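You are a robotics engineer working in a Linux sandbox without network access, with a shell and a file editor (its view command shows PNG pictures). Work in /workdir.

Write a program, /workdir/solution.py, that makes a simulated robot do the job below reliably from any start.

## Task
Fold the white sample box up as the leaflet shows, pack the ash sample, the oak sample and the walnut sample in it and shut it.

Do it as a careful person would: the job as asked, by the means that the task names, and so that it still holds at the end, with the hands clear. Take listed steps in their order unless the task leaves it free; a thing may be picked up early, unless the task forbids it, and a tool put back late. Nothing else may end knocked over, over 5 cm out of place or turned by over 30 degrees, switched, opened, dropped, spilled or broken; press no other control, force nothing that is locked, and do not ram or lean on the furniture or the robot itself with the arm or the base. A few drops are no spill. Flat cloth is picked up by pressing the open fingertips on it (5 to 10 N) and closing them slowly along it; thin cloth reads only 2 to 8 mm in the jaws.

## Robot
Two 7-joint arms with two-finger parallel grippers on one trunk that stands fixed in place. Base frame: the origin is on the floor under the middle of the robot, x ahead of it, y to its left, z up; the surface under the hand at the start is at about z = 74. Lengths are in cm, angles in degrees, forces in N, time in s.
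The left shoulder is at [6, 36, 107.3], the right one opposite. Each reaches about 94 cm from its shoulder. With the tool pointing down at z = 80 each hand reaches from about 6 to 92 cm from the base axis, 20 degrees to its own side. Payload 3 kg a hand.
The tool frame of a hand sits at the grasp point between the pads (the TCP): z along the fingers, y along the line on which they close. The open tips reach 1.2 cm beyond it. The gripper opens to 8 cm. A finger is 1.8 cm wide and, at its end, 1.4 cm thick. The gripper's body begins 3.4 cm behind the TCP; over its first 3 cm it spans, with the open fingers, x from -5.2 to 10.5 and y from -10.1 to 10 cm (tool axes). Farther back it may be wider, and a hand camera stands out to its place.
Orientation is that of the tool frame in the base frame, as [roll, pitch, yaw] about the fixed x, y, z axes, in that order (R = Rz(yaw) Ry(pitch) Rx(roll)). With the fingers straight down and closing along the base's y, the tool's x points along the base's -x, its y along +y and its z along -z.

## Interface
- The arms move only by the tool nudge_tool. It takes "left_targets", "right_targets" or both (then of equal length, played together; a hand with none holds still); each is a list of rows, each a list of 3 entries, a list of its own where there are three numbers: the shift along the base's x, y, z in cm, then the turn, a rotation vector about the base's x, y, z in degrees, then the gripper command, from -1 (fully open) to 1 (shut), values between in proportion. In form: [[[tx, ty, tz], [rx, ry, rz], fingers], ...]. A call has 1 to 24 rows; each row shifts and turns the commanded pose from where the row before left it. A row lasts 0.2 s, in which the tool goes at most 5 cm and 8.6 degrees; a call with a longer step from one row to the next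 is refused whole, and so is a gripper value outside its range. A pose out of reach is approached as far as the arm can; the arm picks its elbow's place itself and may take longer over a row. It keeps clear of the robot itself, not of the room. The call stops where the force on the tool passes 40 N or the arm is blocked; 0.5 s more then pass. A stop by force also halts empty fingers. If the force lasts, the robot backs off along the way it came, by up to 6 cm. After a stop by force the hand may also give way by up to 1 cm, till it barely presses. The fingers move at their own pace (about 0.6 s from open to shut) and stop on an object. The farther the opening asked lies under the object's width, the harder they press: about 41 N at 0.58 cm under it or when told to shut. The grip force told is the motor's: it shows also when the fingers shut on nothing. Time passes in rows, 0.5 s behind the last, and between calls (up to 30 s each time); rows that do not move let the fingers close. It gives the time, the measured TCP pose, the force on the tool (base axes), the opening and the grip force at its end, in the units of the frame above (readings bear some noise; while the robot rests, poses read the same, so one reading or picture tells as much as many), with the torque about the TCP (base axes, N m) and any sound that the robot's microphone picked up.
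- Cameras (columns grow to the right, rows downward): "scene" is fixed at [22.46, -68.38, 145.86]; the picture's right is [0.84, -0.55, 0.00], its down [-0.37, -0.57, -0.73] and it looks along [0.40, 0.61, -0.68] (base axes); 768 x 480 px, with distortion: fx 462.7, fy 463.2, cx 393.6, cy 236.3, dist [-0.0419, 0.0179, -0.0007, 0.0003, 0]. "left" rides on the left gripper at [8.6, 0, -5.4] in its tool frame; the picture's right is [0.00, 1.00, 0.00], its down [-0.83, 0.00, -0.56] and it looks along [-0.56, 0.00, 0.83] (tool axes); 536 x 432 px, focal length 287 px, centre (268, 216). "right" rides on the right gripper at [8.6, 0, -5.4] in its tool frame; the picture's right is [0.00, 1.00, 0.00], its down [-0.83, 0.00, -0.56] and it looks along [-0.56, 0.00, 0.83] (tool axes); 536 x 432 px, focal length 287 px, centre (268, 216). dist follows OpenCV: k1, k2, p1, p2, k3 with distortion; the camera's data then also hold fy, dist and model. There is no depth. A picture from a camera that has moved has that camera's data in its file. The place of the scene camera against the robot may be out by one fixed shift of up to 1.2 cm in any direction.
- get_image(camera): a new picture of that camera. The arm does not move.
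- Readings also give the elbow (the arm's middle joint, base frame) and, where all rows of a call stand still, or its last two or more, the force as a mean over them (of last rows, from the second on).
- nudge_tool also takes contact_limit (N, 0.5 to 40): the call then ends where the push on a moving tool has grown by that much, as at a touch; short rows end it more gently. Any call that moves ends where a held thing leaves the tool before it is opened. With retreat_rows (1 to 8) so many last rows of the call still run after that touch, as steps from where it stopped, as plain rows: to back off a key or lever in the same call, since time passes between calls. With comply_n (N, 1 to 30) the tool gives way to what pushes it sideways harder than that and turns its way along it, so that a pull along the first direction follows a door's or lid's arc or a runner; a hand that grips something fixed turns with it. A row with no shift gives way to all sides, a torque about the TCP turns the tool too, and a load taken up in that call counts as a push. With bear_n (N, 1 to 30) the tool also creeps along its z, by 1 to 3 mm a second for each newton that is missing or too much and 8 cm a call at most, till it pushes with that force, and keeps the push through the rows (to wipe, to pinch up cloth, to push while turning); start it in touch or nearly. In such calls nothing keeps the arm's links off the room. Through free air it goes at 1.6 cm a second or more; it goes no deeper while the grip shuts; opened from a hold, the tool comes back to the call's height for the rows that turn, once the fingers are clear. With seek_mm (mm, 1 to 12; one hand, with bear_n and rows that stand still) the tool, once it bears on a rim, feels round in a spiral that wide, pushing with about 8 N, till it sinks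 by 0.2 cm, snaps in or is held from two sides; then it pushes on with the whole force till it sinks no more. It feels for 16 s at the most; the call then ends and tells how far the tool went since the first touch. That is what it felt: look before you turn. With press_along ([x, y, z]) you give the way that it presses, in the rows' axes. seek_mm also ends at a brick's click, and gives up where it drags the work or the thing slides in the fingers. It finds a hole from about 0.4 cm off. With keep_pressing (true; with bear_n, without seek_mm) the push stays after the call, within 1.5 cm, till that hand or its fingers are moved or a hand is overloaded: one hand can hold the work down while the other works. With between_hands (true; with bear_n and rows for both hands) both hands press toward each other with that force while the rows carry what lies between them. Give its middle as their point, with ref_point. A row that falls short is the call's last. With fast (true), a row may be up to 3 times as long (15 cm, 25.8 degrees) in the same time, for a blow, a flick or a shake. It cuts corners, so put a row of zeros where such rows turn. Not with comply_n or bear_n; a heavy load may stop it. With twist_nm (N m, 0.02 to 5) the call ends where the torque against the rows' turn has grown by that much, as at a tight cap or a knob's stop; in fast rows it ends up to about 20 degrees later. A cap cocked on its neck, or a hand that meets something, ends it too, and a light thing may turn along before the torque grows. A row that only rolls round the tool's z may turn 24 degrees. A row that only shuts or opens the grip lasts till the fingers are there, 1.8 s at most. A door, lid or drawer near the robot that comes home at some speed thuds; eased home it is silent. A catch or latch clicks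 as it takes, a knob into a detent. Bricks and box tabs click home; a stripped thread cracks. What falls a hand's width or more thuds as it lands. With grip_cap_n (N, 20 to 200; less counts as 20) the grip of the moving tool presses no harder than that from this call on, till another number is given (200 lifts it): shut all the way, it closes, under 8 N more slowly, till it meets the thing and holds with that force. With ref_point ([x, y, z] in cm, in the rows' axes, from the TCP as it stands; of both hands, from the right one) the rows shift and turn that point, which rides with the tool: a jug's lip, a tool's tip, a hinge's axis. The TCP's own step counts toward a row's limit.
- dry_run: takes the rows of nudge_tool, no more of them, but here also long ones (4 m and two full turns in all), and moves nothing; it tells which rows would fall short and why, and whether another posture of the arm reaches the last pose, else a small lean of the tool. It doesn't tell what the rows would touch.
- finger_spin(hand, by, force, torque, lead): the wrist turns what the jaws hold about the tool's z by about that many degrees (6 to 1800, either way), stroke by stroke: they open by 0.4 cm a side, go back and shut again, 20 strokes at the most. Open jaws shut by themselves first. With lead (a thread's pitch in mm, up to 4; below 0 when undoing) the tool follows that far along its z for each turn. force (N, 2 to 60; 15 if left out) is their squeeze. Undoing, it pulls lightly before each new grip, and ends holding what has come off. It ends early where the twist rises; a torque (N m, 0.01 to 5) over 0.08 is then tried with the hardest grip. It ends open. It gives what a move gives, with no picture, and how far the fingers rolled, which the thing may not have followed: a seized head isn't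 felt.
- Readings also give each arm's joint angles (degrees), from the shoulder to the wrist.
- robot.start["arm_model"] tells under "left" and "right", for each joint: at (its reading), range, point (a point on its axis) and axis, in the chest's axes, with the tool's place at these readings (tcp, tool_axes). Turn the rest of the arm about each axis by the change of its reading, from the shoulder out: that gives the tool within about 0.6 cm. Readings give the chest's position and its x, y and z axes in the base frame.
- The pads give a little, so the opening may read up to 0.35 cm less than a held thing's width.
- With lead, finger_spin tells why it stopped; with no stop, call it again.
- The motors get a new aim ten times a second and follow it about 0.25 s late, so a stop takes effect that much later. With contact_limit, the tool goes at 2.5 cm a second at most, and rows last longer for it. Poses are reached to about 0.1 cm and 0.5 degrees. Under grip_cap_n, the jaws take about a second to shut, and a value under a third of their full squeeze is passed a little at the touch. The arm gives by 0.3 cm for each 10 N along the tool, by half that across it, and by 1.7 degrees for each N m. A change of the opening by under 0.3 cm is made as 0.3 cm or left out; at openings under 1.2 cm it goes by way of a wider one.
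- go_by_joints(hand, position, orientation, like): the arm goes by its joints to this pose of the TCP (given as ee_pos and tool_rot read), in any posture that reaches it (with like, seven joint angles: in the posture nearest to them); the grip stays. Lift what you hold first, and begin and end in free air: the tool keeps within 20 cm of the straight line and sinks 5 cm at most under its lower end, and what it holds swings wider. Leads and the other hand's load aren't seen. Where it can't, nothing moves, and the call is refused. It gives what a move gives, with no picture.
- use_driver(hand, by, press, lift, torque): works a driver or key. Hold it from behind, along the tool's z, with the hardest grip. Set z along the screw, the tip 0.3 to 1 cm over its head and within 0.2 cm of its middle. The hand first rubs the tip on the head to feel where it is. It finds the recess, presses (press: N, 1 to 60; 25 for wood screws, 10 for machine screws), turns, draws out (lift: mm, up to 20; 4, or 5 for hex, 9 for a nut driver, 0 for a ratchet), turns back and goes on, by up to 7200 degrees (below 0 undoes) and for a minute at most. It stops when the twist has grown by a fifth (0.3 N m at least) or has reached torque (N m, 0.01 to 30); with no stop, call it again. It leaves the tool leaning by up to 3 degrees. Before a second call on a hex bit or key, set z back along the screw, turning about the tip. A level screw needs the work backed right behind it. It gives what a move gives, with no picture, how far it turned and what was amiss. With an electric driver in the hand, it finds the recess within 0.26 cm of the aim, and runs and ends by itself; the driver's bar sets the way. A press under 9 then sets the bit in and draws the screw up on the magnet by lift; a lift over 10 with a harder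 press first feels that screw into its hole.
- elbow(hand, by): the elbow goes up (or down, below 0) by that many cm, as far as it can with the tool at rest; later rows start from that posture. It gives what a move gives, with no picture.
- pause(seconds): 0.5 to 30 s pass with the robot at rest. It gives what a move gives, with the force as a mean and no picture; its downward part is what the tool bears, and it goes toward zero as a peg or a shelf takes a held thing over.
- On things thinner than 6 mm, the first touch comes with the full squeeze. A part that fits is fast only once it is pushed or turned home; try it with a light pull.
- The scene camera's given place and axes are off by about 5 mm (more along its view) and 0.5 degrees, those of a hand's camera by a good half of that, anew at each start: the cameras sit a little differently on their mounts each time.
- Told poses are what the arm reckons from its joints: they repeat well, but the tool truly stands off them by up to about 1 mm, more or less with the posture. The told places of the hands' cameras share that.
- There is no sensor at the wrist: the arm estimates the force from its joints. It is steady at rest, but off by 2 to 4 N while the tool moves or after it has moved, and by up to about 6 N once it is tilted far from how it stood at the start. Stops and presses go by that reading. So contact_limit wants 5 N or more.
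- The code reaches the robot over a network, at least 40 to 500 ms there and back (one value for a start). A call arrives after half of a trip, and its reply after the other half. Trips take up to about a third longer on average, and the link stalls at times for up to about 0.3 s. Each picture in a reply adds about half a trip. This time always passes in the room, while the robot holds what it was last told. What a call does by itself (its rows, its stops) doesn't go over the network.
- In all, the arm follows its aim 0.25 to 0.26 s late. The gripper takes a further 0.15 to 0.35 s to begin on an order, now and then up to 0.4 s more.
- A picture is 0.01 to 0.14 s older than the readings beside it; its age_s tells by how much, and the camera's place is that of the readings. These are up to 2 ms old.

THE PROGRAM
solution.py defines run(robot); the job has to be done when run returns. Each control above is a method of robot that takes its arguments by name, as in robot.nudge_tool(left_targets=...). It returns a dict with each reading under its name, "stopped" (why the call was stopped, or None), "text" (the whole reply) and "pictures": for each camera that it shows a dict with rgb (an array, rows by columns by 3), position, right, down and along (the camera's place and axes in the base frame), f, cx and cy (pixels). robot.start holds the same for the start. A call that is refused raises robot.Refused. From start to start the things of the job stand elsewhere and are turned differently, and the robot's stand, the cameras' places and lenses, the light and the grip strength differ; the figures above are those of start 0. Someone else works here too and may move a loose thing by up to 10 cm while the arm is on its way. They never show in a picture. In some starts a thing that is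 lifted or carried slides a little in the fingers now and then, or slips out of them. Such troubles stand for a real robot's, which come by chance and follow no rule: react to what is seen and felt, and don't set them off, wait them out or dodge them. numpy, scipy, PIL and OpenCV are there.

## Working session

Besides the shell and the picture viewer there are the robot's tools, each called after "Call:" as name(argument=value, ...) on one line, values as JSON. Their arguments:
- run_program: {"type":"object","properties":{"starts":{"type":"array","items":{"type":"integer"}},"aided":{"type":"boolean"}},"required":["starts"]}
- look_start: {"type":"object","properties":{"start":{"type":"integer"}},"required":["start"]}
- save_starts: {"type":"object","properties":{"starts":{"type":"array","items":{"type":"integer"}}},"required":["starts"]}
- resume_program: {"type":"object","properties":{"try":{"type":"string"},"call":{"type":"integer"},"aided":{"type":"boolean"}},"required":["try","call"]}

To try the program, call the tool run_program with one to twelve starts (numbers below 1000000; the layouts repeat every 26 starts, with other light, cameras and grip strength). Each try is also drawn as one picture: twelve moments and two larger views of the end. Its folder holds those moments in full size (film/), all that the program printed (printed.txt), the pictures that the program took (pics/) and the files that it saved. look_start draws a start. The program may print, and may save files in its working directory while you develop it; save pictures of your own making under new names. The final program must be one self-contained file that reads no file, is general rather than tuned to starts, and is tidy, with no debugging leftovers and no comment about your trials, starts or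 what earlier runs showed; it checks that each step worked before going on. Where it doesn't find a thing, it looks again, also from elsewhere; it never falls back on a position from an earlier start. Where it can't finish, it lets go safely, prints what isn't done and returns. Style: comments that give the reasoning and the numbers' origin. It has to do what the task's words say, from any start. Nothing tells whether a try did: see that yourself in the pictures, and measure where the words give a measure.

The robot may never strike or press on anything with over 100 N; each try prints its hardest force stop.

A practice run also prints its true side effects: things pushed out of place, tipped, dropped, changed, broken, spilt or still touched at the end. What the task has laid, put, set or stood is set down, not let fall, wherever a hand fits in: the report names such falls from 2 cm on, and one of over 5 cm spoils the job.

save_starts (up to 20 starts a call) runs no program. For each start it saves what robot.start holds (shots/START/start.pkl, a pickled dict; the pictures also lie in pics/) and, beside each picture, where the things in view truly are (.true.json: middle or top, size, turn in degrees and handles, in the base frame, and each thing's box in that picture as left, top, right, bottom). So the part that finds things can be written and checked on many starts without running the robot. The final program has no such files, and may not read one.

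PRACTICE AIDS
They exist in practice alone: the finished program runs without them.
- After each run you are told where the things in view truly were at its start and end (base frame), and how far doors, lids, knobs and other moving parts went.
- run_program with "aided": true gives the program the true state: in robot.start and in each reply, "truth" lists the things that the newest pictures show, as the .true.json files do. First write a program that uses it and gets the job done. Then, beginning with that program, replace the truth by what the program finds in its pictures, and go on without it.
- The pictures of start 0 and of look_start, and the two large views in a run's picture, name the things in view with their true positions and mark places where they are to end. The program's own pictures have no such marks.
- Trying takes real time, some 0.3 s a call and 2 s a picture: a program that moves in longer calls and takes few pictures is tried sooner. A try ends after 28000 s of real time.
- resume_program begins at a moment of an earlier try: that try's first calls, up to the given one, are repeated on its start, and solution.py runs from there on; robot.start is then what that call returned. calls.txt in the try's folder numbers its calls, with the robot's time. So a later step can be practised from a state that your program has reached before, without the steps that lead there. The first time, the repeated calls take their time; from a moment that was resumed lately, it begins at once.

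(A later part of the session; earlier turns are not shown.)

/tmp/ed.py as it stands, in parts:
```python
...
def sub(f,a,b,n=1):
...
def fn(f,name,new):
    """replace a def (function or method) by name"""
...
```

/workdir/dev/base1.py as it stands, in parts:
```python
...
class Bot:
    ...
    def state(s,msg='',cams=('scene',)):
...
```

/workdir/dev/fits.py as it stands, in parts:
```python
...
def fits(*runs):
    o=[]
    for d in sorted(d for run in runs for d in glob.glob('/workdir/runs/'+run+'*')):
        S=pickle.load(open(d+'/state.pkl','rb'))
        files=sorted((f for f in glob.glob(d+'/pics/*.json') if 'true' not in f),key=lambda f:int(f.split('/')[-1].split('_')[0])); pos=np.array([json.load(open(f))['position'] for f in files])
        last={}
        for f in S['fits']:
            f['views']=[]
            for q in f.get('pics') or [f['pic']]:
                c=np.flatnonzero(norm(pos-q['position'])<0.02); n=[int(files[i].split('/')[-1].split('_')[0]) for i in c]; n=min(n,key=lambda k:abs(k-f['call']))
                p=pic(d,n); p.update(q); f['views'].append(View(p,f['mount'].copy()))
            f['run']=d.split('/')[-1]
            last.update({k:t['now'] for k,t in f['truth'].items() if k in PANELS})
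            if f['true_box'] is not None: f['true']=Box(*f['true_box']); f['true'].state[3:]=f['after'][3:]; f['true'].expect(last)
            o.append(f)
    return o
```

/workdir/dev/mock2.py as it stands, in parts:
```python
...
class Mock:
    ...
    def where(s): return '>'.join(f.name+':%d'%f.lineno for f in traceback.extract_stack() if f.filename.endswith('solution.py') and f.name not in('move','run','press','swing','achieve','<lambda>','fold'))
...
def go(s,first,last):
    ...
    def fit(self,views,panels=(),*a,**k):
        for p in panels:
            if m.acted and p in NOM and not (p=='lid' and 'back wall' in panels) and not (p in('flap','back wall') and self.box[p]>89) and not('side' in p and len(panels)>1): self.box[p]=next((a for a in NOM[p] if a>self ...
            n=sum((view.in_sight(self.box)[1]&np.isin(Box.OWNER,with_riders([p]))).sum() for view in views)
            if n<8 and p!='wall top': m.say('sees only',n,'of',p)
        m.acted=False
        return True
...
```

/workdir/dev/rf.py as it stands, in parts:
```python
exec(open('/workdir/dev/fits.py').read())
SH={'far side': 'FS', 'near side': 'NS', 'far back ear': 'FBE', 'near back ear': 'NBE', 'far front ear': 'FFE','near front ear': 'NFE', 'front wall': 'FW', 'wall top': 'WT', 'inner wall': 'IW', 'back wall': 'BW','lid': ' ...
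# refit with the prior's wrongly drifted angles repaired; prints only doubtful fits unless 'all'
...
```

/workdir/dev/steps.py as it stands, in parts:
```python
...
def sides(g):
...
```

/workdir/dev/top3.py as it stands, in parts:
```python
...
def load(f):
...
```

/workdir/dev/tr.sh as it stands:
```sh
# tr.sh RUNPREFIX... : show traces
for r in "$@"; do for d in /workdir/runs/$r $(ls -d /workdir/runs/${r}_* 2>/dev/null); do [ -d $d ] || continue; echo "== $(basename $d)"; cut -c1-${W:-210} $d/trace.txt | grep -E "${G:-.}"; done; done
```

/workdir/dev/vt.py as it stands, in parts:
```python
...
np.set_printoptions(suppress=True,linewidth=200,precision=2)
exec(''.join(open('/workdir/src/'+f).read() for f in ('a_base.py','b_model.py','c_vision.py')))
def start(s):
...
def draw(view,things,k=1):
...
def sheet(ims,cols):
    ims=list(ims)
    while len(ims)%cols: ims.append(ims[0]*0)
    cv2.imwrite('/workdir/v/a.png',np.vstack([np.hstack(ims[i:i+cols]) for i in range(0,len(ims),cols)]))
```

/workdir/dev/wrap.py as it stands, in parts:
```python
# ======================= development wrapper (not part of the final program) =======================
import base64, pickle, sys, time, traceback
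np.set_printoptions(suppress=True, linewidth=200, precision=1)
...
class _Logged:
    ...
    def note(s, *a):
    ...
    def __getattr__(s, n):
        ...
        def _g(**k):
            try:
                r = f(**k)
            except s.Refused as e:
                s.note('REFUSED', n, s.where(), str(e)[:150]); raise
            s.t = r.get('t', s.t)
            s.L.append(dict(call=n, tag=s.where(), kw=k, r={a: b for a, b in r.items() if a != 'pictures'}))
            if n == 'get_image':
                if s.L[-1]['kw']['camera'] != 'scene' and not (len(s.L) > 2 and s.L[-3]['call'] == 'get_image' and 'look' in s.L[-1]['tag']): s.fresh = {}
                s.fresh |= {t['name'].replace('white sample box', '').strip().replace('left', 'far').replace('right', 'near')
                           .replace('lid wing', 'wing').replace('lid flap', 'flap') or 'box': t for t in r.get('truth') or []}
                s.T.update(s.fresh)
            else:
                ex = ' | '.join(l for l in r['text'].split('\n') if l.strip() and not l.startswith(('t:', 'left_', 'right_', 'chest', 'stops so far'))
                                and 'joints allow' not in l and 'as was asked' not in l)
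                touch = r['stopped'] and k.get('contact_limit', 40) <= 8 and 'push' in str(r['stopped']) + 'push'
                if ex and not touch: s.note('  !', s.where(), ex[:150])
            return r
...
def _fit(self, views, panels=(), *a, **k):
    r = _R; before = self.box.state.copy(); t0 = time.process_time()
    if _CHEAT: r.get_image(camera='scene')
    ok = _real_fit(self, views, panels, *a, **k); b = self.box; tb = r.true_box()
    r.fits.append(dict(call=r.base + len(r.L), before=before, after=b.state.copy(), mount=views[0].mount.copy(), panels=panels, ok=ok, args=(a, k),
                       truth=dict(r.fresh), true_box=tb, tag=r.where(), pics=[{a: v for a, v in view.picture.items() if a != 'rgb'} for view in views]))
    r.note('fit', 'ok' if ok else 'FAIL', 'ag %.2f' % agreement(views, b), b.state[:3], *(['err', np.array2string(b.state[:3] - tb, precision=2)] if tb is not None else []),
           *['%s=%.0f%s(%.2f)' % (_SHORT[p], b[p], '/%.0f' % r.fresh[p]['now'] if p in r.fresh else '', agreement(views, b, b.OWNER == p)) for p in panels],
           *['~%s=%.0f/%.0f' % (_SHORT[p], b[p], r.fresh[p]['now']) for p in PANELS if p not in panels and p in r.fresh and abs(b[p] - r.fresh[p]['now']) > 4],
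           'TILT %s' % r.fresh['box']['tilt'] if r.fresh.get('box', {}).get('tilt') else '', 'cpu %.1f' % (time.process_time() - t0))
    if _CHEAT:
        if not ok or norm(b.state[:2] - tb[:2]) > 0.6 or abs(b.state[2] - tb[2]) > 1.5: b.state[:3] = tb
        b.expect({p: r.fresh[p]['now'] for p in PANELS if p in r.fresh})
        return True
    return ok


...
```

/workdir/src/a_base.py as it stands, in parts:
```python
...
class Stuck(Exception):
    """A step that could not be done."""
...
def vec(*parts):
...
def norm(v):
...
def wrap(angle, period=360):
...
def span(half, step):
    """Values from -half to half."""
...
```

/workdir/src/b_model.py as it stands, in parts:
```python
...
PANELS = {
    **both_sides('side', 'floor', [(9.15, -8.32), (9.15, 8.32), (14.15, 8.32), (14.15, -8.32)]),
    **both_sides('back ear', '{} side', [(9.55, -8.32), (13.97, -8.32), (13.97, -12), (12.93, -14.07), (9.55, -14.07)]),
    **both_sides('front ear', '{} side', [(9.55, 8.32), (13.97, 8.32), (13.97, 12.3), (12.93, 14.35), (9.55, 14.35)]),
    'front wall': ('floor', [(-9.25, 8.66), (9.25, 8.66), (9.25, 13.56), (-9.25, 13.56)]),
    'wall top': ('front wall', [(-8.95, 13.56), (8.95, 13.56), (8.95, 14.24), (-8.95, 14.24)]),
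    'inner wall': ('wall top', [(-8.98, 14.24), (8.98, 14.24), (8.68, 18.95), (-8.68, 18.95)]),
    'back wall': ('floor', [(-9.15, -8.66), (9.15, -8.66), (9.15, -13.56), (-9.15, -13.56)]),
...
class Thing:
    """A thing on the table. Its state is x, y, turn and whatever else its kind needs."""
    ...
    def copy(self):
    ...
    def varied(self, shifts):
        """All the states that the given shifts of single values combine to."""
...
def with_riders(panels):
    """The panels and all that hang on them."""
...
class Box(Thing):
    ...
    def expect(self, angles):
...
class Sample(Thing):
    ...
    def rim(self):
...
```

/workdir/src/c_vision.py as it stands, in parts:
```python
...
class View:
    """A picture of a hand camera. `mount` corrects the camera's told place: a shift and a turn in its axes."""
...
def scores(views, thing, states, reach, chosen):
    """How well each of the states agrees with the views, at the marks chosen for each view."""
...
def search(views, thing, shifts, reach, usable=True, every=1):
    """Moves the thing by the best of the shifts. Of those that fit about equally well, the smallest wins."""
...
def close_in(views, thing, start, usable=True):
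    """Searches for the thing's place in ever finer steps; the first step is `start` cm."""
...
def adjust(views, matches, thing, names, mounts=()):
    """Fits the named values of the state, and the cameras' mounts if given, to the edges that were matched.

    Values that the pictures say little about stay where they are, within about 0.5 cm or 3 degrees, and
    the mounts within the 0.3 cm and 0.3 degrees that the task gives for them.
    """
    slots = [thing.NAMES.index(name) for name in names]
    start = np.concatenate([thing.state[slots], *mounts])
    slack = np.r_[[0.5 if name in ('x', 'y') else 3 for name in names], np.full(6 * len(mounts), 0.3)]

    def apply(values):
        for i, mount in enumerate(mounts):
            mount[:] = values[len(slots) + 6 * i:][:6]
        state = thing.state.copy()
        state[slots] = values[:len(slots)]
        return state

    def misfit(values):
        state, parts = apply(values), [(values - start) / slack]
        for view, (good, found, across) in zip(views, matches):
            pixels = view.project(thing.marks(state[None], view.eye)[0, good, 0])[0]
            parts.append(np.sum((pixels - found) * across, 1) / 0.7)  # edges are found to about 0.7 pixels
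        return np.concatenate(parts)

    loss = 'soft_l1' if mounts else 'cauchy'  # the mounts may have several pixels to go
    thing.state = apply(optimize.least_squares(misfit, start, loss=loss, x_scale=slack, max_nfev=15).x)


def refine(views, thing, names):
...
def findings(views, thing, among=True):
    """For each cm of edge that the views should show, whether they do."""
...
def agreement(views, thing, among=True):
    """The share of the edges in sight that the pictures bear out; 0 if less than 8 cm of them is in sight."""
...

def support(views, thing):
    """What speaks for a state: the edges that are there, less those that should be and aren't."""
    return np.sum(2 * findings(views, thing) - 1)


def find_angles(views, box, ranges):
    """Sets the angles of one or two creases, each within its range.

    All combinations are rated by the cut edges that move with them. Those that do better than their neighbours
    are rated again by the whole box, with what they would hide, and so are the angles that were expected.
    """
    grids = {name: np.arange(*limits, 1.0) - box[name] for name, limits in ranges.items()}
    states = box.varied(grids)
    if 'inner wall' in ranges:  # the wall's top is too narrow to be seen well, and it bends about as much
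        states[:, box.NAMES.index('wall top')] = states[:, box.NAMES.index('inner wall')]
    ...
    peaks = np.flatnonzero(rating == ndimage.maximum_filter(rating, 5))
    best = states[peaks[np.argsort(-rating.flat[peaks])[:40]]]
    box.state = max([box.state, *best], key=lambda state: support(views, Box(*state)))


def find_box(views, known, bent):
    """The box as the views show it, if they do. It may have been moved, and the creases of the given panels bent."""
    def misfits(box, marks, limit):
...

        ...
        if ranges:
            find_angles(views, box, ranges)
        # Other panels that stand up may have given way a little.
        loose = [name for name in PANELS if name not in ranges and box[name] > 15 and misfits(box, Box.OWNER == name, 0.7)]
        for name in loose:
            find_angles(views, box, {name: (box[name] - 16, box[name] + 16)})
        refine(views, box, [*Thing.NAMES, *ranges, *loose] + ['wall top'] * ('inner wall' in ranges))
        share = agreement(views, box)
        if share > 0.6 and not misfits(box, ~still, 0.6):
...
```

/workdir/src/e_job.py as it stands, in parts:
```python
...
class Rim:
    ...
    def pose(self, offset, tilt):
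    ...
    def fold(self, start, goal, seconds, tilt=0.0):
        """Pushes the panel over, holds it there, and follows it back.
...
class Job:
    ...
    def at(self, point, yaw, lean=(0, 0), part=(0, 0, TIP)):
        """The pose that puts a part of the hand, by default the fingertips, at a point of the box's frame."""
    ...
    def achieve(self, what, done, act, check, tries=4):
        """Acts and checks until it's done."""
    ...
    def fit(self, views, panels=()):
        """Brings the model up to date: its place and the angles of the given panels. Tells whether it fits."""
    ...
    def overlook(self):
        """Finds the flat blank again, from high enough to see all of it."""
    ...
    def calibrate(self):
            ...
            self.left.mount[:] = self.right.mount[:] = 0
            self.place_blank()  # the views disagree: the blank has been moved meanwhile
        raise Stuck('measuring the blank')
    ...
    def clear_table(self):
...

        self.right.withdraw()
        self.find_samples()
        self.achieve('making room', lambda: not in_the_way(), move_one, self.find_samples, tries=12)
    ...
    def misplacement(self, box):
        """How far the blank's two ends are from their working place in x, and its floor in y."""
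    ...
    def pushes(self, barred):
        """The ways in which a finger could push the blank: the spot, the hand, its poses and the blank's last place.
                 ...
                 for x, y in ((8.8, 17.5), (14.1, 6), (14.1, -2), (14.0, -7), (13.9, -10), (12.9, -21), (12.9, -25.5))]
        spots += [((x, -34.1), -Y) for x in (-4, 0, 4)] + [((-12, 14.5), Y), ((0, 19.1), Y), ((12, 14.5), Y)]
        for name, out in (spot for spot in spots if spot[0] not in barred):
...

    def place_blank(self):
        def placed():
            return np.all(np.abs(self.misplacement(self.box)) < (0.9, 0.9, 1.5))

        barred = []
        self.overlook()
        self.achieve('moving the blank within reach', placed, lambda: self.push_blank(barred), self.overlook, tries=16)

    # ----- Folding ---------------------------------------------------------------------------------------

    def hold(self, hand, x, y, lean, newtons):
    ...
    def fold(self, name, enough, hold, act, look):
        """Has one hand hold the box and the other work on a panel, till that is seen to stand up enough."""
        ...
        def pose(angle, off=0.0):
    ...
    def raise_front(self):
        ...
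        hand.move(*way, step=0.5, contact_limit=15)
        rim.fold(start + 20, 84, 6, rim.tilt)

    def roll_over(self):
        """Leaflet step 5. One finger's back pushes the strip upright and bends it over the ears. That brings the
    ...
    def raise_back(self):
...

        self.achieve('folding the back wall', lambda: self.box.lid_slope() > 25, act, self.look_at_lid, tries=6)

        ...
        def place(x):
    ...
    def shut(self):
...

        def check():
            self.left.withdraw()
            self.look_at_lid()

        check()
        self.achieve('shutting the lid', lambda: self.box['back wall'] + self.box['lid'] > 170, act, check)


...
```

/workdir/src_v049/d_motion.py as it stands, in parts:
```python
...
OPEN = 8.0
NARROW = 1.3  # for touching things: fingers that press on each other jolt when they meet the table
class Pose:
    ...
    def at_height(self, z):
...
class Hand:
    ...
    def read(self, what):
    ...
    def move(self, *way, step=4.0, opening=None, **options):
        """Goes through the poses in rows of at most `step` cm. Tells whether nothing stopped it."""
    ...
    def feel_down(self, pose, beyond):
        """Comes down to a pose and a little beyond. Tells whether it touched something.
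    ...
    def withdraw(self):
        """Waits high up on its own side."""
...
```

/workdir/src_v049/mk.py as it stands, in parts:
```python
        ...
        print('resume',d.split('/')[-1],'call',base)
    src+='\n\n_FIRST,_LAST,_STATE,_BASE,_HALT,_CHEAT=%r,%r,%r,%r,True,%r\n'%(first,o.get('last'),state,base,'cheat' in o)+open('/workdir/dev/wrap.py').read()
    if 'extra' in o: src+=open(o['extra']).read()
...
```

```bash
cd /workdir && cat > /tmp/v.py <<'EOF'
exec(open('/workdir/dev/fits.py').read())
f=[f for f in fits('053_start1') if f['call']==341][0]
v=f['views']; t=f['true']; k=Box(*f['before'])
for p in ('far back ear','near back ear'): k[p]=t[p]
print('true',t.state,support(v,t),agreement(v,t)); print('known',k.state)
bent=['front wall','inner wall']; ranges={'front wall':(-10,94),'inner wall':(-10,112)}
still=~np.isin(Box.OWNER,with_riders(bent))
for usable,d in ((True,.6),(still,.15),(still,.6)):
    b=k.copy(); close_in(v,b,d,usable); print(d,b.state[:3]-t.state[:3])
    find_angles(v,b,ranges); print('  ',b['front wall'],b['wall top'],b['inner wall'],support(v,b),agreement(v,b))
    c=b.copy(); c.expect({p:t[p] for p in ('front wall','wall top','inner wall')}); print('   true angles there',support(v,c),agreement(v,c))
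    refine(v,b,[*Thing.NAMES,*ranges,'wall top']); print('  ',b.state[:3]-t.state[:3],b['front wall'],b['wall top'],b['inner wall'],support(v,b),agreement(v,b))
grids = {name: np.arange(*limits, 1.0) - t[name] for name, limits in ranges.items()}
states=t.varied(grids); states[:,t.NAMES.index('wall top')]=states[:,t.NAMES.index('inner wall')]
moving=t.CUT&np.isin(t.OWNER,with_riders(ranges))
r=scores(v,t,states,.15,[moving]*2).reshape(104,122)
print(r.max(),np.unravel_index(r.argmax(),r.shape),r[48:58,7:16].round())
cv2.imwrite('/workdir/v/a.png',cv2.resize(np.clip(r*4+20,0,255).astype('u1'),None,fx=4,fy=4,interpolation=0))
EOF
python3 /tmp/v.py
```

```text
true [56.3  -3.7   0.32 78.8  90.   84.8  86.   86.2  86.6  42.8   1.4   1.4   0.1  -0.1   0.1   0.1   0.1 ] 138 0.8631578947368421
known [56.34 -3.71  0.52 79.49 90.   84.8  86.   86.45 85.37  0.63 -5.59  2.32  0.    0.    0.    0.    0.  ]
0.6 [ 0.04 -0.01  0.2 ]
   19.0 23.0 23.0 148 0.8189655172413793
   true angles there 140 0.8723404255319149
   [ 0.11 -0.08  0.1 ] 20.37728322747477 33.72173590667092 13.76063276467004 108 0.7477064220183486
0.15 [ 0.04 -0.01  0.63]
   19.0 23.0 23.0 152 0.8247863247863247
   true angles there 137 0.8624338624338624
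   [ 0.11 -0.07  0.13] 20.370078771576548 37.942081230512805 8.680842458890986 112 0.7568807339449541
0.6 [ 0.04 -0.01  0.63]
   19.0 23.0 23.0 152 0.8247863247863247
   true angles there 137 0.8624338624338624
   [ 0.11 -0.07  0.13] 20.3700788029805 37.942077513428174 8.68084682165623 112 0.7568807339449541
56.94540033340454 (np.int64(52), np.int64(13)) [[17. 15. 14. 15. 16. 17. 17. 19. 25.]
 [16. 16. 17. 18. 18. 18. 21. 27. 43.]
 [19. 20. 21. 21. 21. 24. 30. 47. 50.]
 [24. 25. 25. 26. 28. 35. 52. 54. 40.]
 [28. 29. 30. 33. 40. 56. 57. 43. 38.]
 [30. 31. 34. 41. 56. 56. 43. 38. 36.]
 [32. 35. 42. 56. 56. 43. 36. 34. 33.]
 [36. 42. 55. 55. 41. 34. 32. 31. 28.]
 [42. 54. 54. 38. 32. 30. 30. 28. 26.]
 [53. 52. 36. 31. 30. 30. 29. 28. 31.]]
```

```bash
cd /workdir && cat > /tmp/e.py <<'EOF'
exec(open('/workdir/dev/ed.py').read())
fn('c_vision.py','support','''
def support(views, thing):
    """What speaks for a state. Edges are often matched by chance but seldom missed, so a miss weighs more."""
    return np.sum(np.where(findings(views, thing), 1, -3))
''')
sub('c_vision.py',"""    are rated again by the whole box, with what they would hide, and so are the angles that were expected.
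""","""    are rated again by the whole box, with what they would hide. The expected angles stay unless they do clearly worse.
""")
sub('c_vision.py',"""    best = states[peaks[np.argsort(-rating.flat[peaks])[:40]]]
    box.state = max([box.state, *best], key=lambda state: support(views, Box(*state)))
""","""    best = max((Box(*state) for state in states[peaks[np.argsort(-rating.flat[peaks])[:40]]]),
               key=lambda box: support(views, box))
    if support(views, best) > support(views, box) + 8:
        box.state = best.state
""")
sub('c_vision.py',"""    thing.state = apply(optimize.least_squares(misfit, start, loss=loss, x_scale=slack, max_nfev=15).x)
""","""    bounds = start - 4 * slack, start + 4 * slack
    thing.state = apply(optimize.least_squares(misfit, start, bounds=bounds, loss=loss, x_scale=slack, max_nfev=15).x)
""")
sub('c_vision.py',"""        # Other panels that stand up may have given way a little.
        loose = [name for name in PANELS if name not in ranges and box[name] > 15 and misfits(box, Box.OWNER == name, 0.7)]
        for name in loose:
            find_angles(views, box, {name: (box[name] - 16, box[name] + 16)})
        refine(views, box, [*Thing.NAMES, *ranges, *loose] + ['wall top'] * ('inner wall' in ranges))
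""","""        # Sides, ears and wings that stand up may have given way a little.
        for name in PANELS:
            if name.startswith(('far', 'near')) and box[name] > 15 and misfits(box, Box.OWNER == name, 0.7):
                other = box.copy()
                find_angles(views, other, {name: (box[name] - 16, min(box[name] + 16, 105))})
                if agreement(views, other, Box.OWNER == name) > 0.75:
                    box = other
        refine(views, box, [*Thing.NAMES, *ranges] + ['wall top'] * ('inner wall' in ranges))
""")
EOF
python3 /tmp/e.py; (python3 dev/rf.py 053_start0,053_start1,049 > /tmp/o1 &  python3 dev/rf.py 053_start3,050,052,044 > /tmp/o2; wait); cat /tmp/o1 /tmp/o2
```

```text
0 049_start18 338 1.00 [-0.03 -0.17  0.09] FW=88/89(1.0) IW=82/92(0.0) ~WT=81/87 2.4s
9 049_start18 481 0.94 [ 0.05 -0.17 -0.23] BW=17/19(0.9) LID=1/-2(1.0) ~FWG=84/90 2.8s
10 049_start18 495 0.93 [ 0.01 -0.17 -0.38] BW=17/21(0.8) LID=2/-2(1.0) ~FWG=84/90 3.5s
23 049_start18 740 1.00 [-0.15 -0.2   0.12] LID=90/33(0.0) 1.5s
25 049_start18 767 1.00 [-0.03 -0.2   0.01] LID=90/33(0.0) 1.2s
45 053_start0 374 0.95 [-0.07 -0.03 -0.19] FW=87/90(1.0) IW=97/97(0.9) ~WT=93/82 2.2s
49 053_start0 431 0.83 [-0.09  0.09  0.06] NWG=-0/-0(1.0) 3.8s
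51 053_start0 471 0.78 [-0.03  0.06 -0.09] FL=60/60(0.9) 3.6s
52 053_start0 482 0.90 [ 0.01 -0.17 -0.18] BW=2/-0(1.0) LID=-3/0(1.0) ~FBE=97/84 3.1s
77 053_start1 326 0.92 [ 0.04 -0.12  0.02] FW=1/0(1.0) IW=3/0(1.0) ~WT=-6/-0 2.2s
78 053_start1 341 0.89 [ 0.11 -0.08  0.15] FW=45/43(1.0) IW=4/1(1.0) ~WT=-5/1 2.2s
79 053_start1 350 0.76 [0.02 0.11 0.16] FW=34/42(0.0) IW=47/1(0.6) ~FFE=92/86 ~WT=22/1 9.7s
80 053_start1 382 0.96 [-0.01  0.04  0.06] FW=12/11(1.0) IW=24/1(1.0) ~WT=-20/1 5.4s
81 053_start1 389 0.85 [ 0.05 -0.05 -0.08] FW=13/12(1.0) IW=20/0(1.0) ~WT=-20/1 2.4s
82 053_start1 413 0.98 [ 0.01 -0.11 -0.04] FW=89/89(1.0) IW=80/96(0.0) 2.0s
88 fits, rms [0.07 0.13 0.17] mean ag 0.95 1.6s each
19 044_start1 404 1.00 [ 0.05 -0.09  0.08] FW=1/0(1.0) IW=3/0(1.0) ~WT=-5/-0 2.8s
22 044_start1 477 1.00 [ 0.06 -0.11 -0.03] FW=1/0(1.0) IW=4/0(1.0) ~WT=-5/-0 2.4s
44 044_start18 414 0.99 [-0.13 -0.19  0.  ] FW=1/0(1.0) IW=3/0(1.0) ~WT=-5/-0 2.3s
47 050_start18 467 0.82 [-0.06 -0.23 -0.24] BW=40/34(0.9) LID=-8/-2(1.0) ~FWG=84/90 13.2s
54 050_start18 632 0.85 [-0.38 -1.72  0.42] BW=68/52(0.9) LID=40/54(0.8) ~FWG=81/90 3.2s
55 050_start18 649 0.86 [-0.27 -0.72  0.31] BW=58/52(1.0) LID=50/55(0.8) ~FWG=83/89 2.8s
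56 050_start18 666 0.83 [-0.21 -0.75  0.2 ] BW=58/52(0.6) LID=50/55(0.8) ~FWG=83/89 2.5s
57 050_start18 683 0.85 [-0.22 -0.78  0.4 ] BW=59/52(0.7) LID=49/55(0.8) ~FWG=83/89 2.7s
58 052_start18 597 0.93 [-0.01 -0.19 -0.16] BW=41/34(1.0) LID=-9/-0(1.0) 2.6s
59 052_start18 651 0.90 [-0.   -0.37  0.08] BW=98/88(0.8) LID=80/94(1.0) 2.7s
77 053_start3 340 0.98 [-0.06 -0.04  0.14] FW=87/90(1.0) IW=80/98(0.0) 2.5s
94 053_start3 659 0.97 [-0.03 -0.01  0.28] BW=88/88(0.9) LID=92/94(1.0) ~NBE=84/89 3.3s
81 fits, rms [0.11 0.27 0.24] mean ag 0.96 1.8s each
```

```bash
cd /workdir && sed -i "s/f\['call'\]==341/f['call']==350/; s/^for p in ('far back ear','near back ear'): k\[p\]=t\[p\]/k.state[:3]=t.state[:3]+.2; k.expect({p:t[p] for p in PANELS if 'ear' in p})/; /^grids/,\$d" /tmp/v.py && cat >> /tmp/v.py <<'EOF'
b=find_box(v,k,bent)
sheet([draw(w,[x],1.4)[:430] for x in (t,b) for w in v],2)
EOF
python3 /tmp/v.py
```

```text
true [56.4 -3.6  0.8 78.8 89.9 84.7 86.  86.  86.5 42.4  1.3  1.4 -0.  -0.1  0.1  0.1  0.1] 70 0.848314606741573
known [56.6  -3.4   1.   79.49 89.9  84.7  86.   86.   86.5  59.82  5.09 22.86  0.    0.    0.    0.1   0.  ]
0.6 [-0.1  -1.15 -0.66]
   17.0 61.0 61.0 31 0.7905759162303665
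   true angles there -170 0.5
   [ 0.04 -2.13  0.17] 7.1049869884965275 48.86063573502976 59.95920367931346 -39 0.6984126984126984
0.15 [-0.1   0.35 -0.23]
   37.0 35.0 35.0 53 0.8216216216216217
   true angles there -111 0.5966850828729282
   [0.02 0.02 0.14] 33.340197867927664 22.588178210953817 47.085224560771834 19 0.7733990147783252
0.6 [-0.1   0.5  -0.23]
   38.0 35.0 35.0 71 0.8469945355191257
   true angles there -199 0.47513812154696133
   [0.02 0.02 0.14] 33.286151081755555 22.642850769595274 47.071178186404566 19 0.7733990147783252
```

View /workdir/v/a.png

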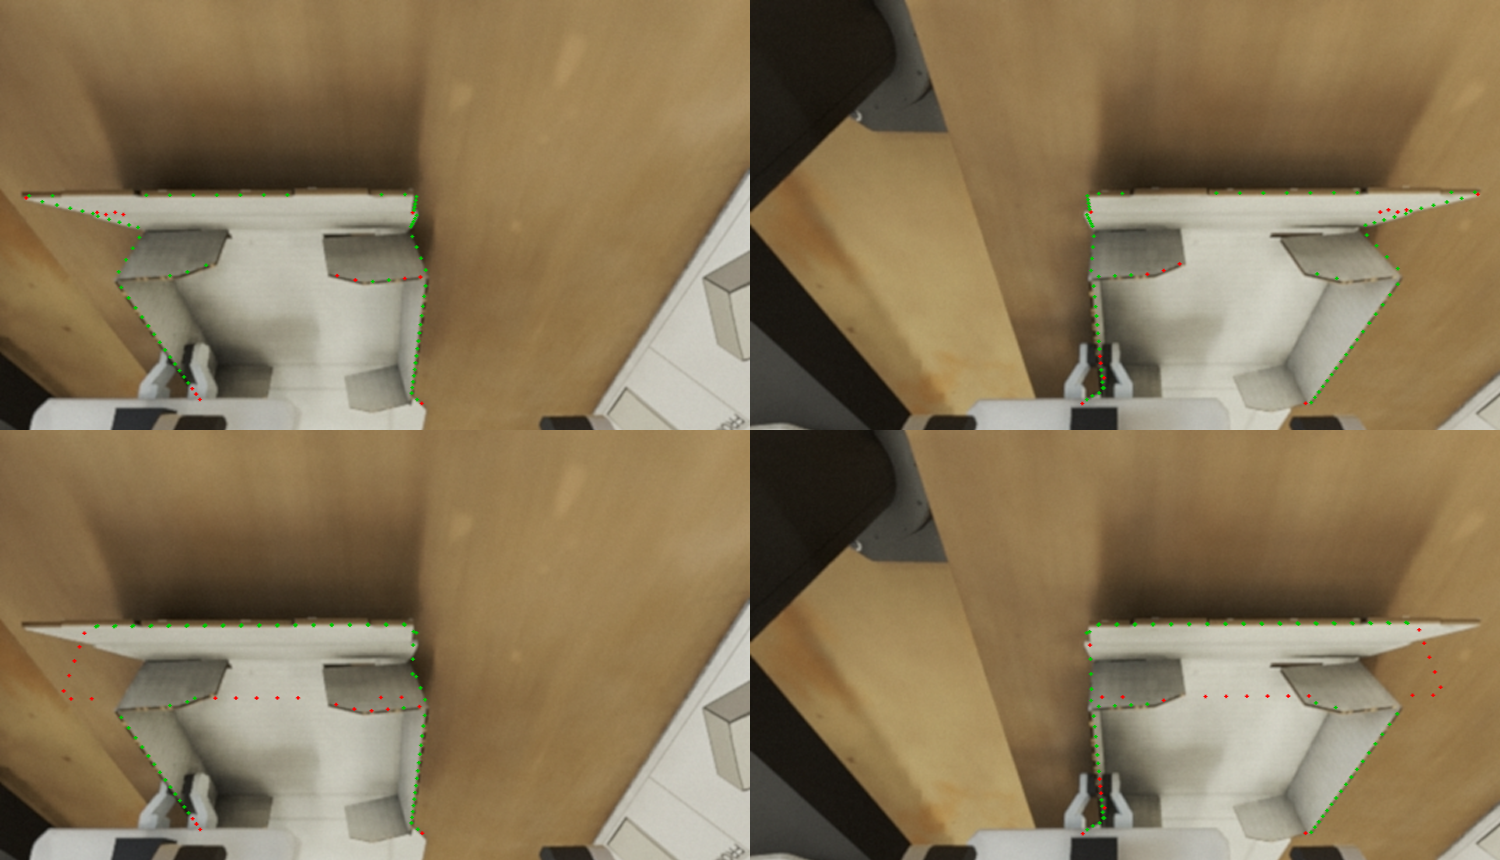

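```bash
cd /workdir && cat > /tmp/e.py <<'EOF'
exec(open('/workdir/dev/ed.py').read())
fn('c_vision.py','find_box','''
def misfits(views, box, marks, limit):
    found = findings(views, box, marks)
    return len(found) >= 8 and found.mean() < limit


def find_folds(views, box, ranges):
    """Fits the creases in `ranges` and the box's place. Sides, ears and wings may have given way a little, too."""
    if ranges:
        find_angles(views, box, ranges)
    for name in PANELS:
        if name.startswith(('far', 'near')) and box[name] > 15 and misfits(views, box, Box.OWNER == name, 0.7):
            other = box.copy()
            find_angles(views, other, {name: (box[name] - 16, box[name] + 16)})
            if agreement(views, other, Box.OWNER == name) > 0.75:
                box.state = other.state
    refine(views, box, [*Thing.NAMES, *ranges] + ['wall top'] * ('inner wall' in ranges))


def find_box(views, known, bent):
    """The box as the views show it, if they do. It may have been moved, and the creases of the given panels bent."""
    # The walls and the lid can't go far beyond square, since they come to lie on the ears and the sides.
    ranges = {name: (-10, 94 if name in ('front wall', 'back wall', 'lid') else 112) for name in bent}
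    still, fitting = ~np.isin(Box.OWNER, with_riders(bent)), []
    # The first guess is that all is about as expected. The next ones trust only the unbent panels, and search ever wider.
    for usable, distance in ((True, 0.6), (still, 0.15), (still, 0.6), (still, 15)):
        box = known.copy()
        if distance > 1.2:
            search(views, box, {'x': span(distance, 1.5), 'y': span(distance, 1.5), 'turn': span(40, 4)}, 1.5, usable, every=3)
        close_in(views, box, min(distance, 1.2), usable)
        find_folds(views, box, ranges)
        if agreement(views, box) < 0.83:  # the other hand may hide a sixth of the edges
            find_folds(views, box, ranges)  # the place is better known now
        share = agreement(views, box)
        if share > 0.6 and not misfits(views, box, ~still, 0.6):
            fitting.append(box)
            if share >= 0.83:
                break
    return max(fitting, key=lambda box: support(views, box), default=None)
''')
sub('e_job.py',"""        rim.fold(start + 20, 84, 6, rim.tilt)
""","""        rim.fold(start + 20, 84, 6, rim.tilt)
        self.box['front wall'] = 43
""")
sub('e_job.py',"[((-12, 14.5), Y), ((0, 19.1), Y), ((12, 14.5), Y)]","[((-11.2, 14.35), Y), ((0, 18.95), Y), ((11.2, 14.35), Y)]")
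EOF
python3 /tmp/e.py; (python3 dev/rf.py 053_start0,053_start1,049 'front|flap|rims' > /tmp/o1 &  python3 dev/rf.py 053_start3,044 'front|rims' > /tmp/o2; wait); cat /tmp/o1 /tmp/o2
```

```text
0 049_start18 338 1.00 [-0.03 -0.17  0.09] FW=88/89(1.0) IW=82/92(0.0) ~WT=81/87 2.8s
45 053_start0 374 0.95 [-0.07 -0.03 -0.19] FW=87/90(1.0) IW=97/97(0.9) ~WT=93/82 2.4s
49 053_start0 431 0.83 [-0.09  0.09  0.06] NWG=-0/-0(1.0) 6.2s
51 053_start0 471 0.77 [-0.03  0.06 -0.08] FL=60/60(0.9) 6.7s
77 053_start1 326 0.92 [ 0.04 -0.12  0.02] FW=1/0(1.0) IW=3/0(1.0) ~WT=-6/-0 2.7s
78 053_start1 341 0.89 [ 0.11 -0.08  0.15] FW=45/43(1.0) IW=4/1(1.0) ~WT=-5/1 2.5s
79 053_start1 350 0.82 [ 0.02 -0.07  0.07] FW=46/42(1.0) IW=0/1(0.9) ~FFE=92/86 ~WT=-5/1 14.6s
80 053_start1 382 0.99 [-0.01 -0.13  0.02] FW=12/11(1.0) IW=14/1(1.0) ~WT=-14/1 4.6s
81 053_start1 389 0.85 [ 0.05 -0.05 -0.08] FW=13/12(1.0) IW=20/0(1.0) ~WT=-20/1 2.4s
82 053_start1 413 0.98 [ 0.01 -0.11 -0.04] FW=89/89(1.0) IW=80/96(0.0) 1.8s
29 fits, rms [0.07 0.1  0.15] mean ag 0.90 2.2s each
19 044_start1 404 1.00 [ 0.05 -0.09  0.08] FW=1/0(1.0) IW=3/0(1.0) ~WT=-5/-0 2.5s
22 044_start1 477 1.00 [ 0.06 -0.11 -0.03] FW=1/0(1.0) IW=4/0(1.0) ~WT=-5/-0 2.8s
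44 044_start18 414 0.99 [-0.13 -0.19  0.  ] FW=1/0(1.0) IW=3/0(1.0) ~WT=-5/-0 2.2s
62 053_start3 340 0.98 [-0.06 -0.04  0.14] FW=87/90(1.0) IW=80/98(0.0) 3.0s
25 fits, rms [0.11 0.12 0.2 ] mean ag 0.96 1.9s each
```

```bash
cd /workdir && G='fit' W=110 sh dev/tr.sh 053_start0 053_start1 | awk '/==/{c=0;print;next} c<8{print;c++}'; python3 dev/calls.py 053_start1 59 136 'push_blank:115[58]' | cut -c1-120
```

```text
== 053_start0
[20 27s] samples [ 68.   16.1 109.9] fit 1.00 o err [-0.1  0.5 -0.1]; [54.8 17.8 86.9] fit 1.00 a err [-0.1  0
[23 31s] samples [ 68.   16.2 110. ] fit 1.00 o err [-0.1  0.6  0. ]; [89.4 15.2 85.8] fit 0.97 w err [ 0.1  0
[26 37s] samples [55.  17.3 87. ] fit 1.00 a err [ 0.1  0.  -0. ] cpu 0.1
[38 55s] samples [54.6 26.9 90.5] fit 1.00 a err [-0.1  0.5  0.5]; [ 68.   16.2 109.9] fit 1.00 o err [-0.1  0
[41 60s] samples [ 68.   16.2 110.1] fit 1.00 o err [-0.1  0.6  0.1]; [89.3 15.2 85.8] fit 1.00 w err [ 0.   0
[44 64s] samples [ 68.3  15.7 110. ] fit 1.00 o err [0.2 0.1 0. ] cpu 0.1
[57 84s] samples [54.7 26.9 90.5] fit 1.00 a err [-0.   0.5  0.5]; [62.9 26.8 90. ] fit 0.97 o err [-0.   0.5 
[60 88s] samples [62.8 26.9 89.9] fit 1.00 o err [-0.1  0.6 -0.1]; [89.4 15.2 85.7] fit 0.93 w err [ 0.1  0.6 
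== 053_start1
[20 27s] samples [46.  33.9 96.1] fit 1.00 a err [-0.1 -0.2  0.1]; [ 53.3  22.4 162.7] fit 0.98 o err [-0.2 -0
[22 30s] samples [83.  23.9 80.1] fit 1.00 w err [-0.2 -0.1  0.1] cpu 1.2
[25 35s] samples [ 53.4  22.4 162.6] fit 1.00 o err [-0.1  0.  -0.4] cpu 0.1
[38 54s] samples [46. 34. 96.] fit 1.00 a err [-0.1 -0.1 -0. ]; [56.1 23.   0.1] fit 1.00 o err [-0.1  0.   0.
[41 58s] samples [82.9 23.9 79.9] fit 1.00 w err [-0.3 -0.1 -0.1] cpu 1.4
[44 64s] samples [ 83.3  24.  260.4] fit 1.00 w err [ 0.1 -0.   0.4] cpu 0.1
[57 85s] samples [46.  33.9 96.1] fit 1.00 a err [-0.1 -0.2  0.1]; [56.1 23.   0.1] fit 1.00 o err [-0.1 -0.  
[63 94s] fit ok ag 0.97 [ 66.1  -1.7 -47.3] err [-0.07 -0.45 -0.3 ]  cpu 0.2
71 115 push_blank:1155  l [63.62 17.42 75.29] [-1. -0. -2.] w1.25 r [ 0. -0.  1.] 0.15 
72 120 push_blank:1155  l [56.37 14.78 75.27] [-0.  1. -1.] w1.25 r [ 1. -0.  1.] 0.12 
73 124 push_blank:1155  l [52.11 12.33 75.28] [ 0.  0. -1.] w1.25 r [ 1. -1.  2.] 0.12 
74 125 push_blank:1158  l [52.62 12.72 75.53] [-2. -0. -1.] w1.25 r [ 1. -1.  2.] 0.12 
89 156 push_blank:1155  l [64.83  9.58 75.24] [-0. -0.  0.] w1.25 r [-0.  0.  2.] 0.15 
90 157 push_blank:1155  l [64.42  9.77 75.25] [-0. -0. -1.] w1.25 r [-1.  0.  3.] 0.12 
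91 158 push_blank:1158  l [65.03  9.52 75.52] [-1.  1. -1.] w1.25 r [-1. -0.  2.] 0.13 
104 182 push_blank:1155  r [ 40.17 -12.75  75.3 ] [ 0. -1.  0.] w1.31 l [-1.  0. -2.] -0.12 
105 183 push_blank:1158  r [ 39.61 -12.68  75.59] [ 1. -3.  1.] w1.31 l [-1.  1. -2.] -0.12 
115 201 push_blank:1155  r [ 59.66 -39.93  75.29] [-1. -2.  1.] w1.31 l [-1.  0. -1.] 0.08 
116 202 push_blank:1158  r [ 59.61 -40.59  75.61] [ 0. -0.  2.] w1.31 l [-2.  0. -1.] 0.0 
128 223 push_blank:1155  l [66.44 13.56 75.26] [ 0. -0. -0.] w1.25 r [-1. -1. -0.] 0.17 
129 224 push_blank:1158  l [67.11 13.47 75.56] [-2.  0.  0.] w1.25 r [-1. -1.  0.] 0.17 
```

```bash
cd /workdir && cat > dev/jumps.py <<'EOF'
"""things' true positions whenever they changed by >1.5 cm between pictures"""
import sys,glob,pickle,numpy as np
for d in sorted(d for r in sys.argv[1:] for d in glob.glob('/workdir/runs/'+r+'*')):
    print('==',d.split('/')[-1]); L=pickle.load(open(d+'/log.pkl','rb')); last={}
    for i,c in enumerate(L):
        for t in c['r'].get('truth') or [] if c['call']=='get_image' else []:
            n=t['name']
            if n=='white sample box' or n.endswith(' sample'):
                p=np.array([*t['centre'],t['yaw']])
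                if n in last and np.linalg.norm(p[:2]-last[n][0][:2])>1.5:
                    acts=sorted({a for k in L[last[n][1]:i] for a in ('push_blank','bring','drag','spread','fold') if a in k['tag']})
                    print(' ',last[n][1]+1,'->',i+1,n[:9],last[n][0].round(1),'->',p.round(1),acts)
                last[n]=(p,i)
EOF
python3 dev/jumps.py 053_start1 044_start1 041_start1 040_start1 | grep -v start18 | head -50
```

```text
== 040_start1
== 041_start1
  26 -> 39 oak sampl [ 53.5  22.4  74.8 -17. ] -> [56.4 23.  74.8  0. ] ['bring']
  45 -> 58 walnut sa [83.2 24.  74.8 80. ] -> [67.7 25.5 74.8 90. ] ['bring']
  64 -> 82 white sam [ 66.2  -1.2  74.1 133. ] -> [ 58.1  -8.   74.2 158. ] ['push_blank']
  64 -> 82 walnut sa [67.7 25.5 74.8 90. ] -> [65.4 25.8 74.8 68. ] ['push_blank']
== 044_start1
  26 -> 35 oak sampl [ 53.5  22.4  74.8 -17. ] -> [ 48.3  14.6  74.8 -22. ] ['bring']
  41 -> 54 oak sampl [ 48.3  14.6  74.8 -22. ] -> [56.1 23.  74.8  0. ] ['bring']
  60 -> 73 walnut sa [83.2 24.  74.8 80. ] -> [67.5 25.5 74.8 90. ] ['bring']
  80 -> 98 white sam [ 66.2  -1.2  74.1 133. ] -> [ 58.4  -7.8  74.2 158. ] ['push_blank']
  80 -> 98 walnut sa [67.5 25.5 74.8 90. ] -> [65.3 25.9 74.8 67. ] ['push_blank']
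  99 -> 116 white sam [ 58.4  -7.8  74.2 158. ] -> [ 52.3  -6.9  74.2 173. ] ['push_blank']
  117 -> 128 white sam [ 52.3  -6.9  74.2 173. ] -> [ 53.9  -7.   74.2 173. ] ['push_blank']
  129 -> 140 white sam [ 53.9  -7.   74.2 173. ] -> [ 56.5  -7.   74.2 177. ] ['push_blank']
  141 -> 152 white sam [ 56.5  -7.   74.2 177. ] -> [ 56.4  -4.1  74.2 179. ] ['push_blank']
  26 -> 39 ash sampl [62.6 22.2 74.8 89. ] -> [59.9 29.3 74.8 90. ] ['bring']
  45 -> 58 oak sampl [ 70.3  26.2  74.8 -90. ] -> [ 68.   29.2  74.8 -90. ] ['bring']
  68 -> 80 white sam [  70.2   -5.5   74.1 -163. ] -> [  67.6   -6.6   74.1 -178. ] ['push_blank']
  81 -> 92 white sam [  67.6   -6.6   74.1 -178. ] -> [  67.5   -0.2   74.2 -178. ] ['push_blank']
  93 -> 104 white sam [  67.5   -0.2   74.2 -178. ] -> [ 6.50e+01 -1.00e-01  7.42e+01  1.79e+02] ['push_blank']
== 053_start1
  25 -> 38 oak sampl [ 53.5  22.4  74.8 -17. ] -> [56.2 23.  74.8  0. ] ['bring']
  44 -> 57 walnut sa [83.2 24.  74.8 80. ] -> [67.6 25.5 74.8 90. ] ['bring']
  63 -> 81 white sam [ 66.2  -1.2  74.1 133. ] -> [ 58.2  -7.8  74.2 158. ] ['push_blank']
  63 -> 81 walnut sa [67.6 25.5 74.8 90. ] -> [65.5 25.9 74.8 68. ] ['push_blank']
  81 -> 98 white sam [ 58.2  -7.8  74.2 158. ] -> [ 52.1  -6.9  74.2 173. ] ['push_blank']
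  98 -> 109 white sam [ 52.1  -6.9  74.2 173. ] -> [ 56.9  -7.   74.2 175. ] ['push_blank']
  109 -> 120 white sam [ 56.9  -7.   74.2 175. ] -> [ 56.9  -3.6  74.2 177. ] ['push_blank']
  389 -> 411 oak sampl [56.1 23.1 74.8  0. ] -> [56.2 21.2 74.8  0. ] ['fold']
  577 -> 591 ash sampl [ 46.1  34.1  74.8 -84. ] -> [ 60.6  -4.8  75.1 -89. ] ['bring']
  601 -> 615 oak sampl [56.2 21.2 74.8  0. ] -> [ 53.   -5.   75.1 -90. ] ['bring']
  622 -> 632 ash sampl [ 60.6  -4.8  75.1 -89. ] -> [ 62.5  -4.7  75.1 -89. ] ['spread']
  622 -> 632 oak sampl [ 53.   -5.   75.1 -90. ] -> [ 50.9  -5.1  75.1 -89. ] ['spread']
  642 -> 656 walnut sa [65.5 25.9 74.8 69. ] -> [56.7 -4.6 75.1 91. ] ['bring']
```

```bash
cd /workdir && cat > /tmp/e.py <<'EOF'
exec(open('/workdir/dev/ed.py').read())
fn('e_job.py','push_blank','''
    def push_blank(self, tried):
        """Makes the push that brings the blank nearest to its working place, but none that has just come to nothing."""
        now = self.misplacement(self.box)
        barred = [spot for spot, then in tried if norm(now - then) < 0.5]
        choice = min(self.pushes(barred), key=lambda push: norm(self.misplacement(push[3])), default=None)
        if choice is None:
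            raise Stuck('getting at the blank')
        spot, hand, way, box = choice
        tried.append((spot, now))
        if hand is self.left:
            self.right.withdraw()
        if hand.go(way[0] + 1.0 * Z, NARROW):
            hand.feel_down(way[0], 0.4)
            z = max(hand.read('ee_pos')[2], way[0].p[2]) + 0.07  # just clear of the table, also if it began beside it
            hand.move(hand.pose.at_height(z))
            if hand.move(*[pose.at_height(z) for pose in way[1:]], step=0.6, contact_limit=12):
                self.box = box
            hand.move(hand.pose + (way[0].p - way[1].p) / 2 + 0.3 * Z)
        if hand is self.left:
            hand.withdraw()
''')
fn('e_job.py','place_blank','''
    def place_blank(self):
        def placed():
            """The last millimetres are a help, not a need, so they count less with every push."""
            return np.all(np.abs(self.misplacement(self.box)) < vec(0.9, 0.9, 1.5) + 0.04 * len(tried))

        tried = []
        self.overlook()
        self.achieve('moving the blank within reach', placed, lambda: self.push_blank(tried), self.overlook, tries=18)
''')
fn('e_job.py','look','''
    def views(self, hand, y, height, lean):
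        """Pictures of the box from two places 14 cm apart, with the camera 8.6 cm farther out than `y`.

        A hand that leans outward sees farther along the box.
        """
        poses = [self.at((x, y, height), hand.outward, (0, lean * hand.side)) for x in (7, -7)]
        first, second = sorted(poses, key=lambda pose: norm(pose.p - hand.pose.p))
        hand.go(first, OPEN)
        view = hand.view()
        hand.move(second)
        return [view, hand.view()]

    def look(self, hand, y, *panels, height=19, lean=0, also=()):
        """Finds the box and the angles of the given panels, if need be from farther back and higher up."""
        for back, up in ((0, 0), (5, 6), (10, 12)):
            if self.fit([*self.views(hand, y + back * hand.side, height + up, lean), *also], panels):
                return
        raise Stuck('finding the box again')
''')
fn('e_job.py','look_at_lid','''
    def look_at_lid(self, also=()):
        self.look(self.right, -17, 'back wall', 'lid', height=31, also=also)
''')
sub('e_job.py',"""        def check():
            self.left.withdraw()
            self.look_at_lid()
""","""        def check():
            \"\"\"From behind, an upright lid hides the box, so it is looked at from the front too.\"\"\"
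            self.right.withdraw()
            front = self.views(self.left, 13, 18, 15)
            self.left.withdraw()
            self.look_at_lid(front)
""")
sub('e_job.py',"self.right.withdraw()\n            front","self.right.withdraw()\n            front")
EOF
python3 /tmp/e.py; python3 - <<'EOF'
import re
s=open('/workdir/dev/wrap.py').read()
s=s.replace("and not (len(s.L) > 2 and s.L[-3]['call'] == 'get_image' and 'look' in s.L[-1]['tag'])","and not (len(s.L) > 2 and s.L[-3]['call'] == 'get_image' and 'views' in s.L[-1]['tag'])")
s=s.replace("touch = r['stopped'] and k.get('contact_limit', 40) <= 8 and 'push' in str(r['stopped']) + 'push'","touch = r['stopped'] and k.get('contact_limit', 40) <= 8 and 'passed its limit' not in r['text']")
s=s.replace("s.note('  !', s.where(), ex[:150])","s.note('  !', s.where(), re.sub(r'the force on the tool | \\(the readings.*', '', ex)[:150])").replace("import base64,","import re, base64,")
s=s.replace("and 'joints allow' not in l and 'as was asked' not in l)","and 'joints allow' not in l and ('as was asked' not in l or k.get('contact_limit', 0) > 8))")
s=s.replace("mount=views[0].mount.copy(),","mount=views[0].mount.copy(), mounts=[v.mount.copy() for v in views],")
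open('/workdir/dev/wrap.py','w').write(s)
s=open('/workdir/dev/fits.py').read()
s=s.replace("for q in f.get('pics') or [f['pic']]:","for j,q in enumerate(f.get('pics') or [f['pic']]):").replace("View(p,f['mount'].copy())","View(p,(f['mounts'][j] if 'mounts' in f else f['mount']).copy())")
open('/workdir/dev/fits.py','w').write(s)
EOF
python3 dev/mock2.py '[2,4,5,6]' | cut -c1-200; python3 src/mk.py dev
```

```text
layout 2 edge 43.5 [ 61.4 -13.2 -18. ]
    STUCK shutting the lid
    done bbbppppppbbbcccc 694 calls 1200 s [54.4 -2.  -0.3] 
layout 4 edge 43.5 [ 62.4  -9.8 -30. ]
    STUCK shutting the lid
    done bpppppppbbbcccc 687 calls 1199 s [54.4 -2.   0. ] 
layout 5 edge 43.5 [ 67.9 -18.3 -24. ]
    STUCK shutting the lid
    done bbdbppppppppbbbcccc 732 calls 1266 s [54.1 -2.2  0.6] 
layout 6 edge 43.5 [ 62.7 -19.    0. ]
    STUCK shutting the lid
    done bbdbppppppbbbcccc 708 calls 1224 s [54.2 -2.   0. ] 
```

```bash
cd /workdir && sed -i "s/and self.box\[p\]>89)/and self.box[p]>87)/" dev/mock2.py && python3 dev/mock2.py '[2]' | cut -c1-200
```

```text
layout 2 edge 43.5 [ 61.4 -13.2 -18. ]
    done bbbppppppbbbc 565 calls 939 s [54.4 -3.5 -0.3] 
```

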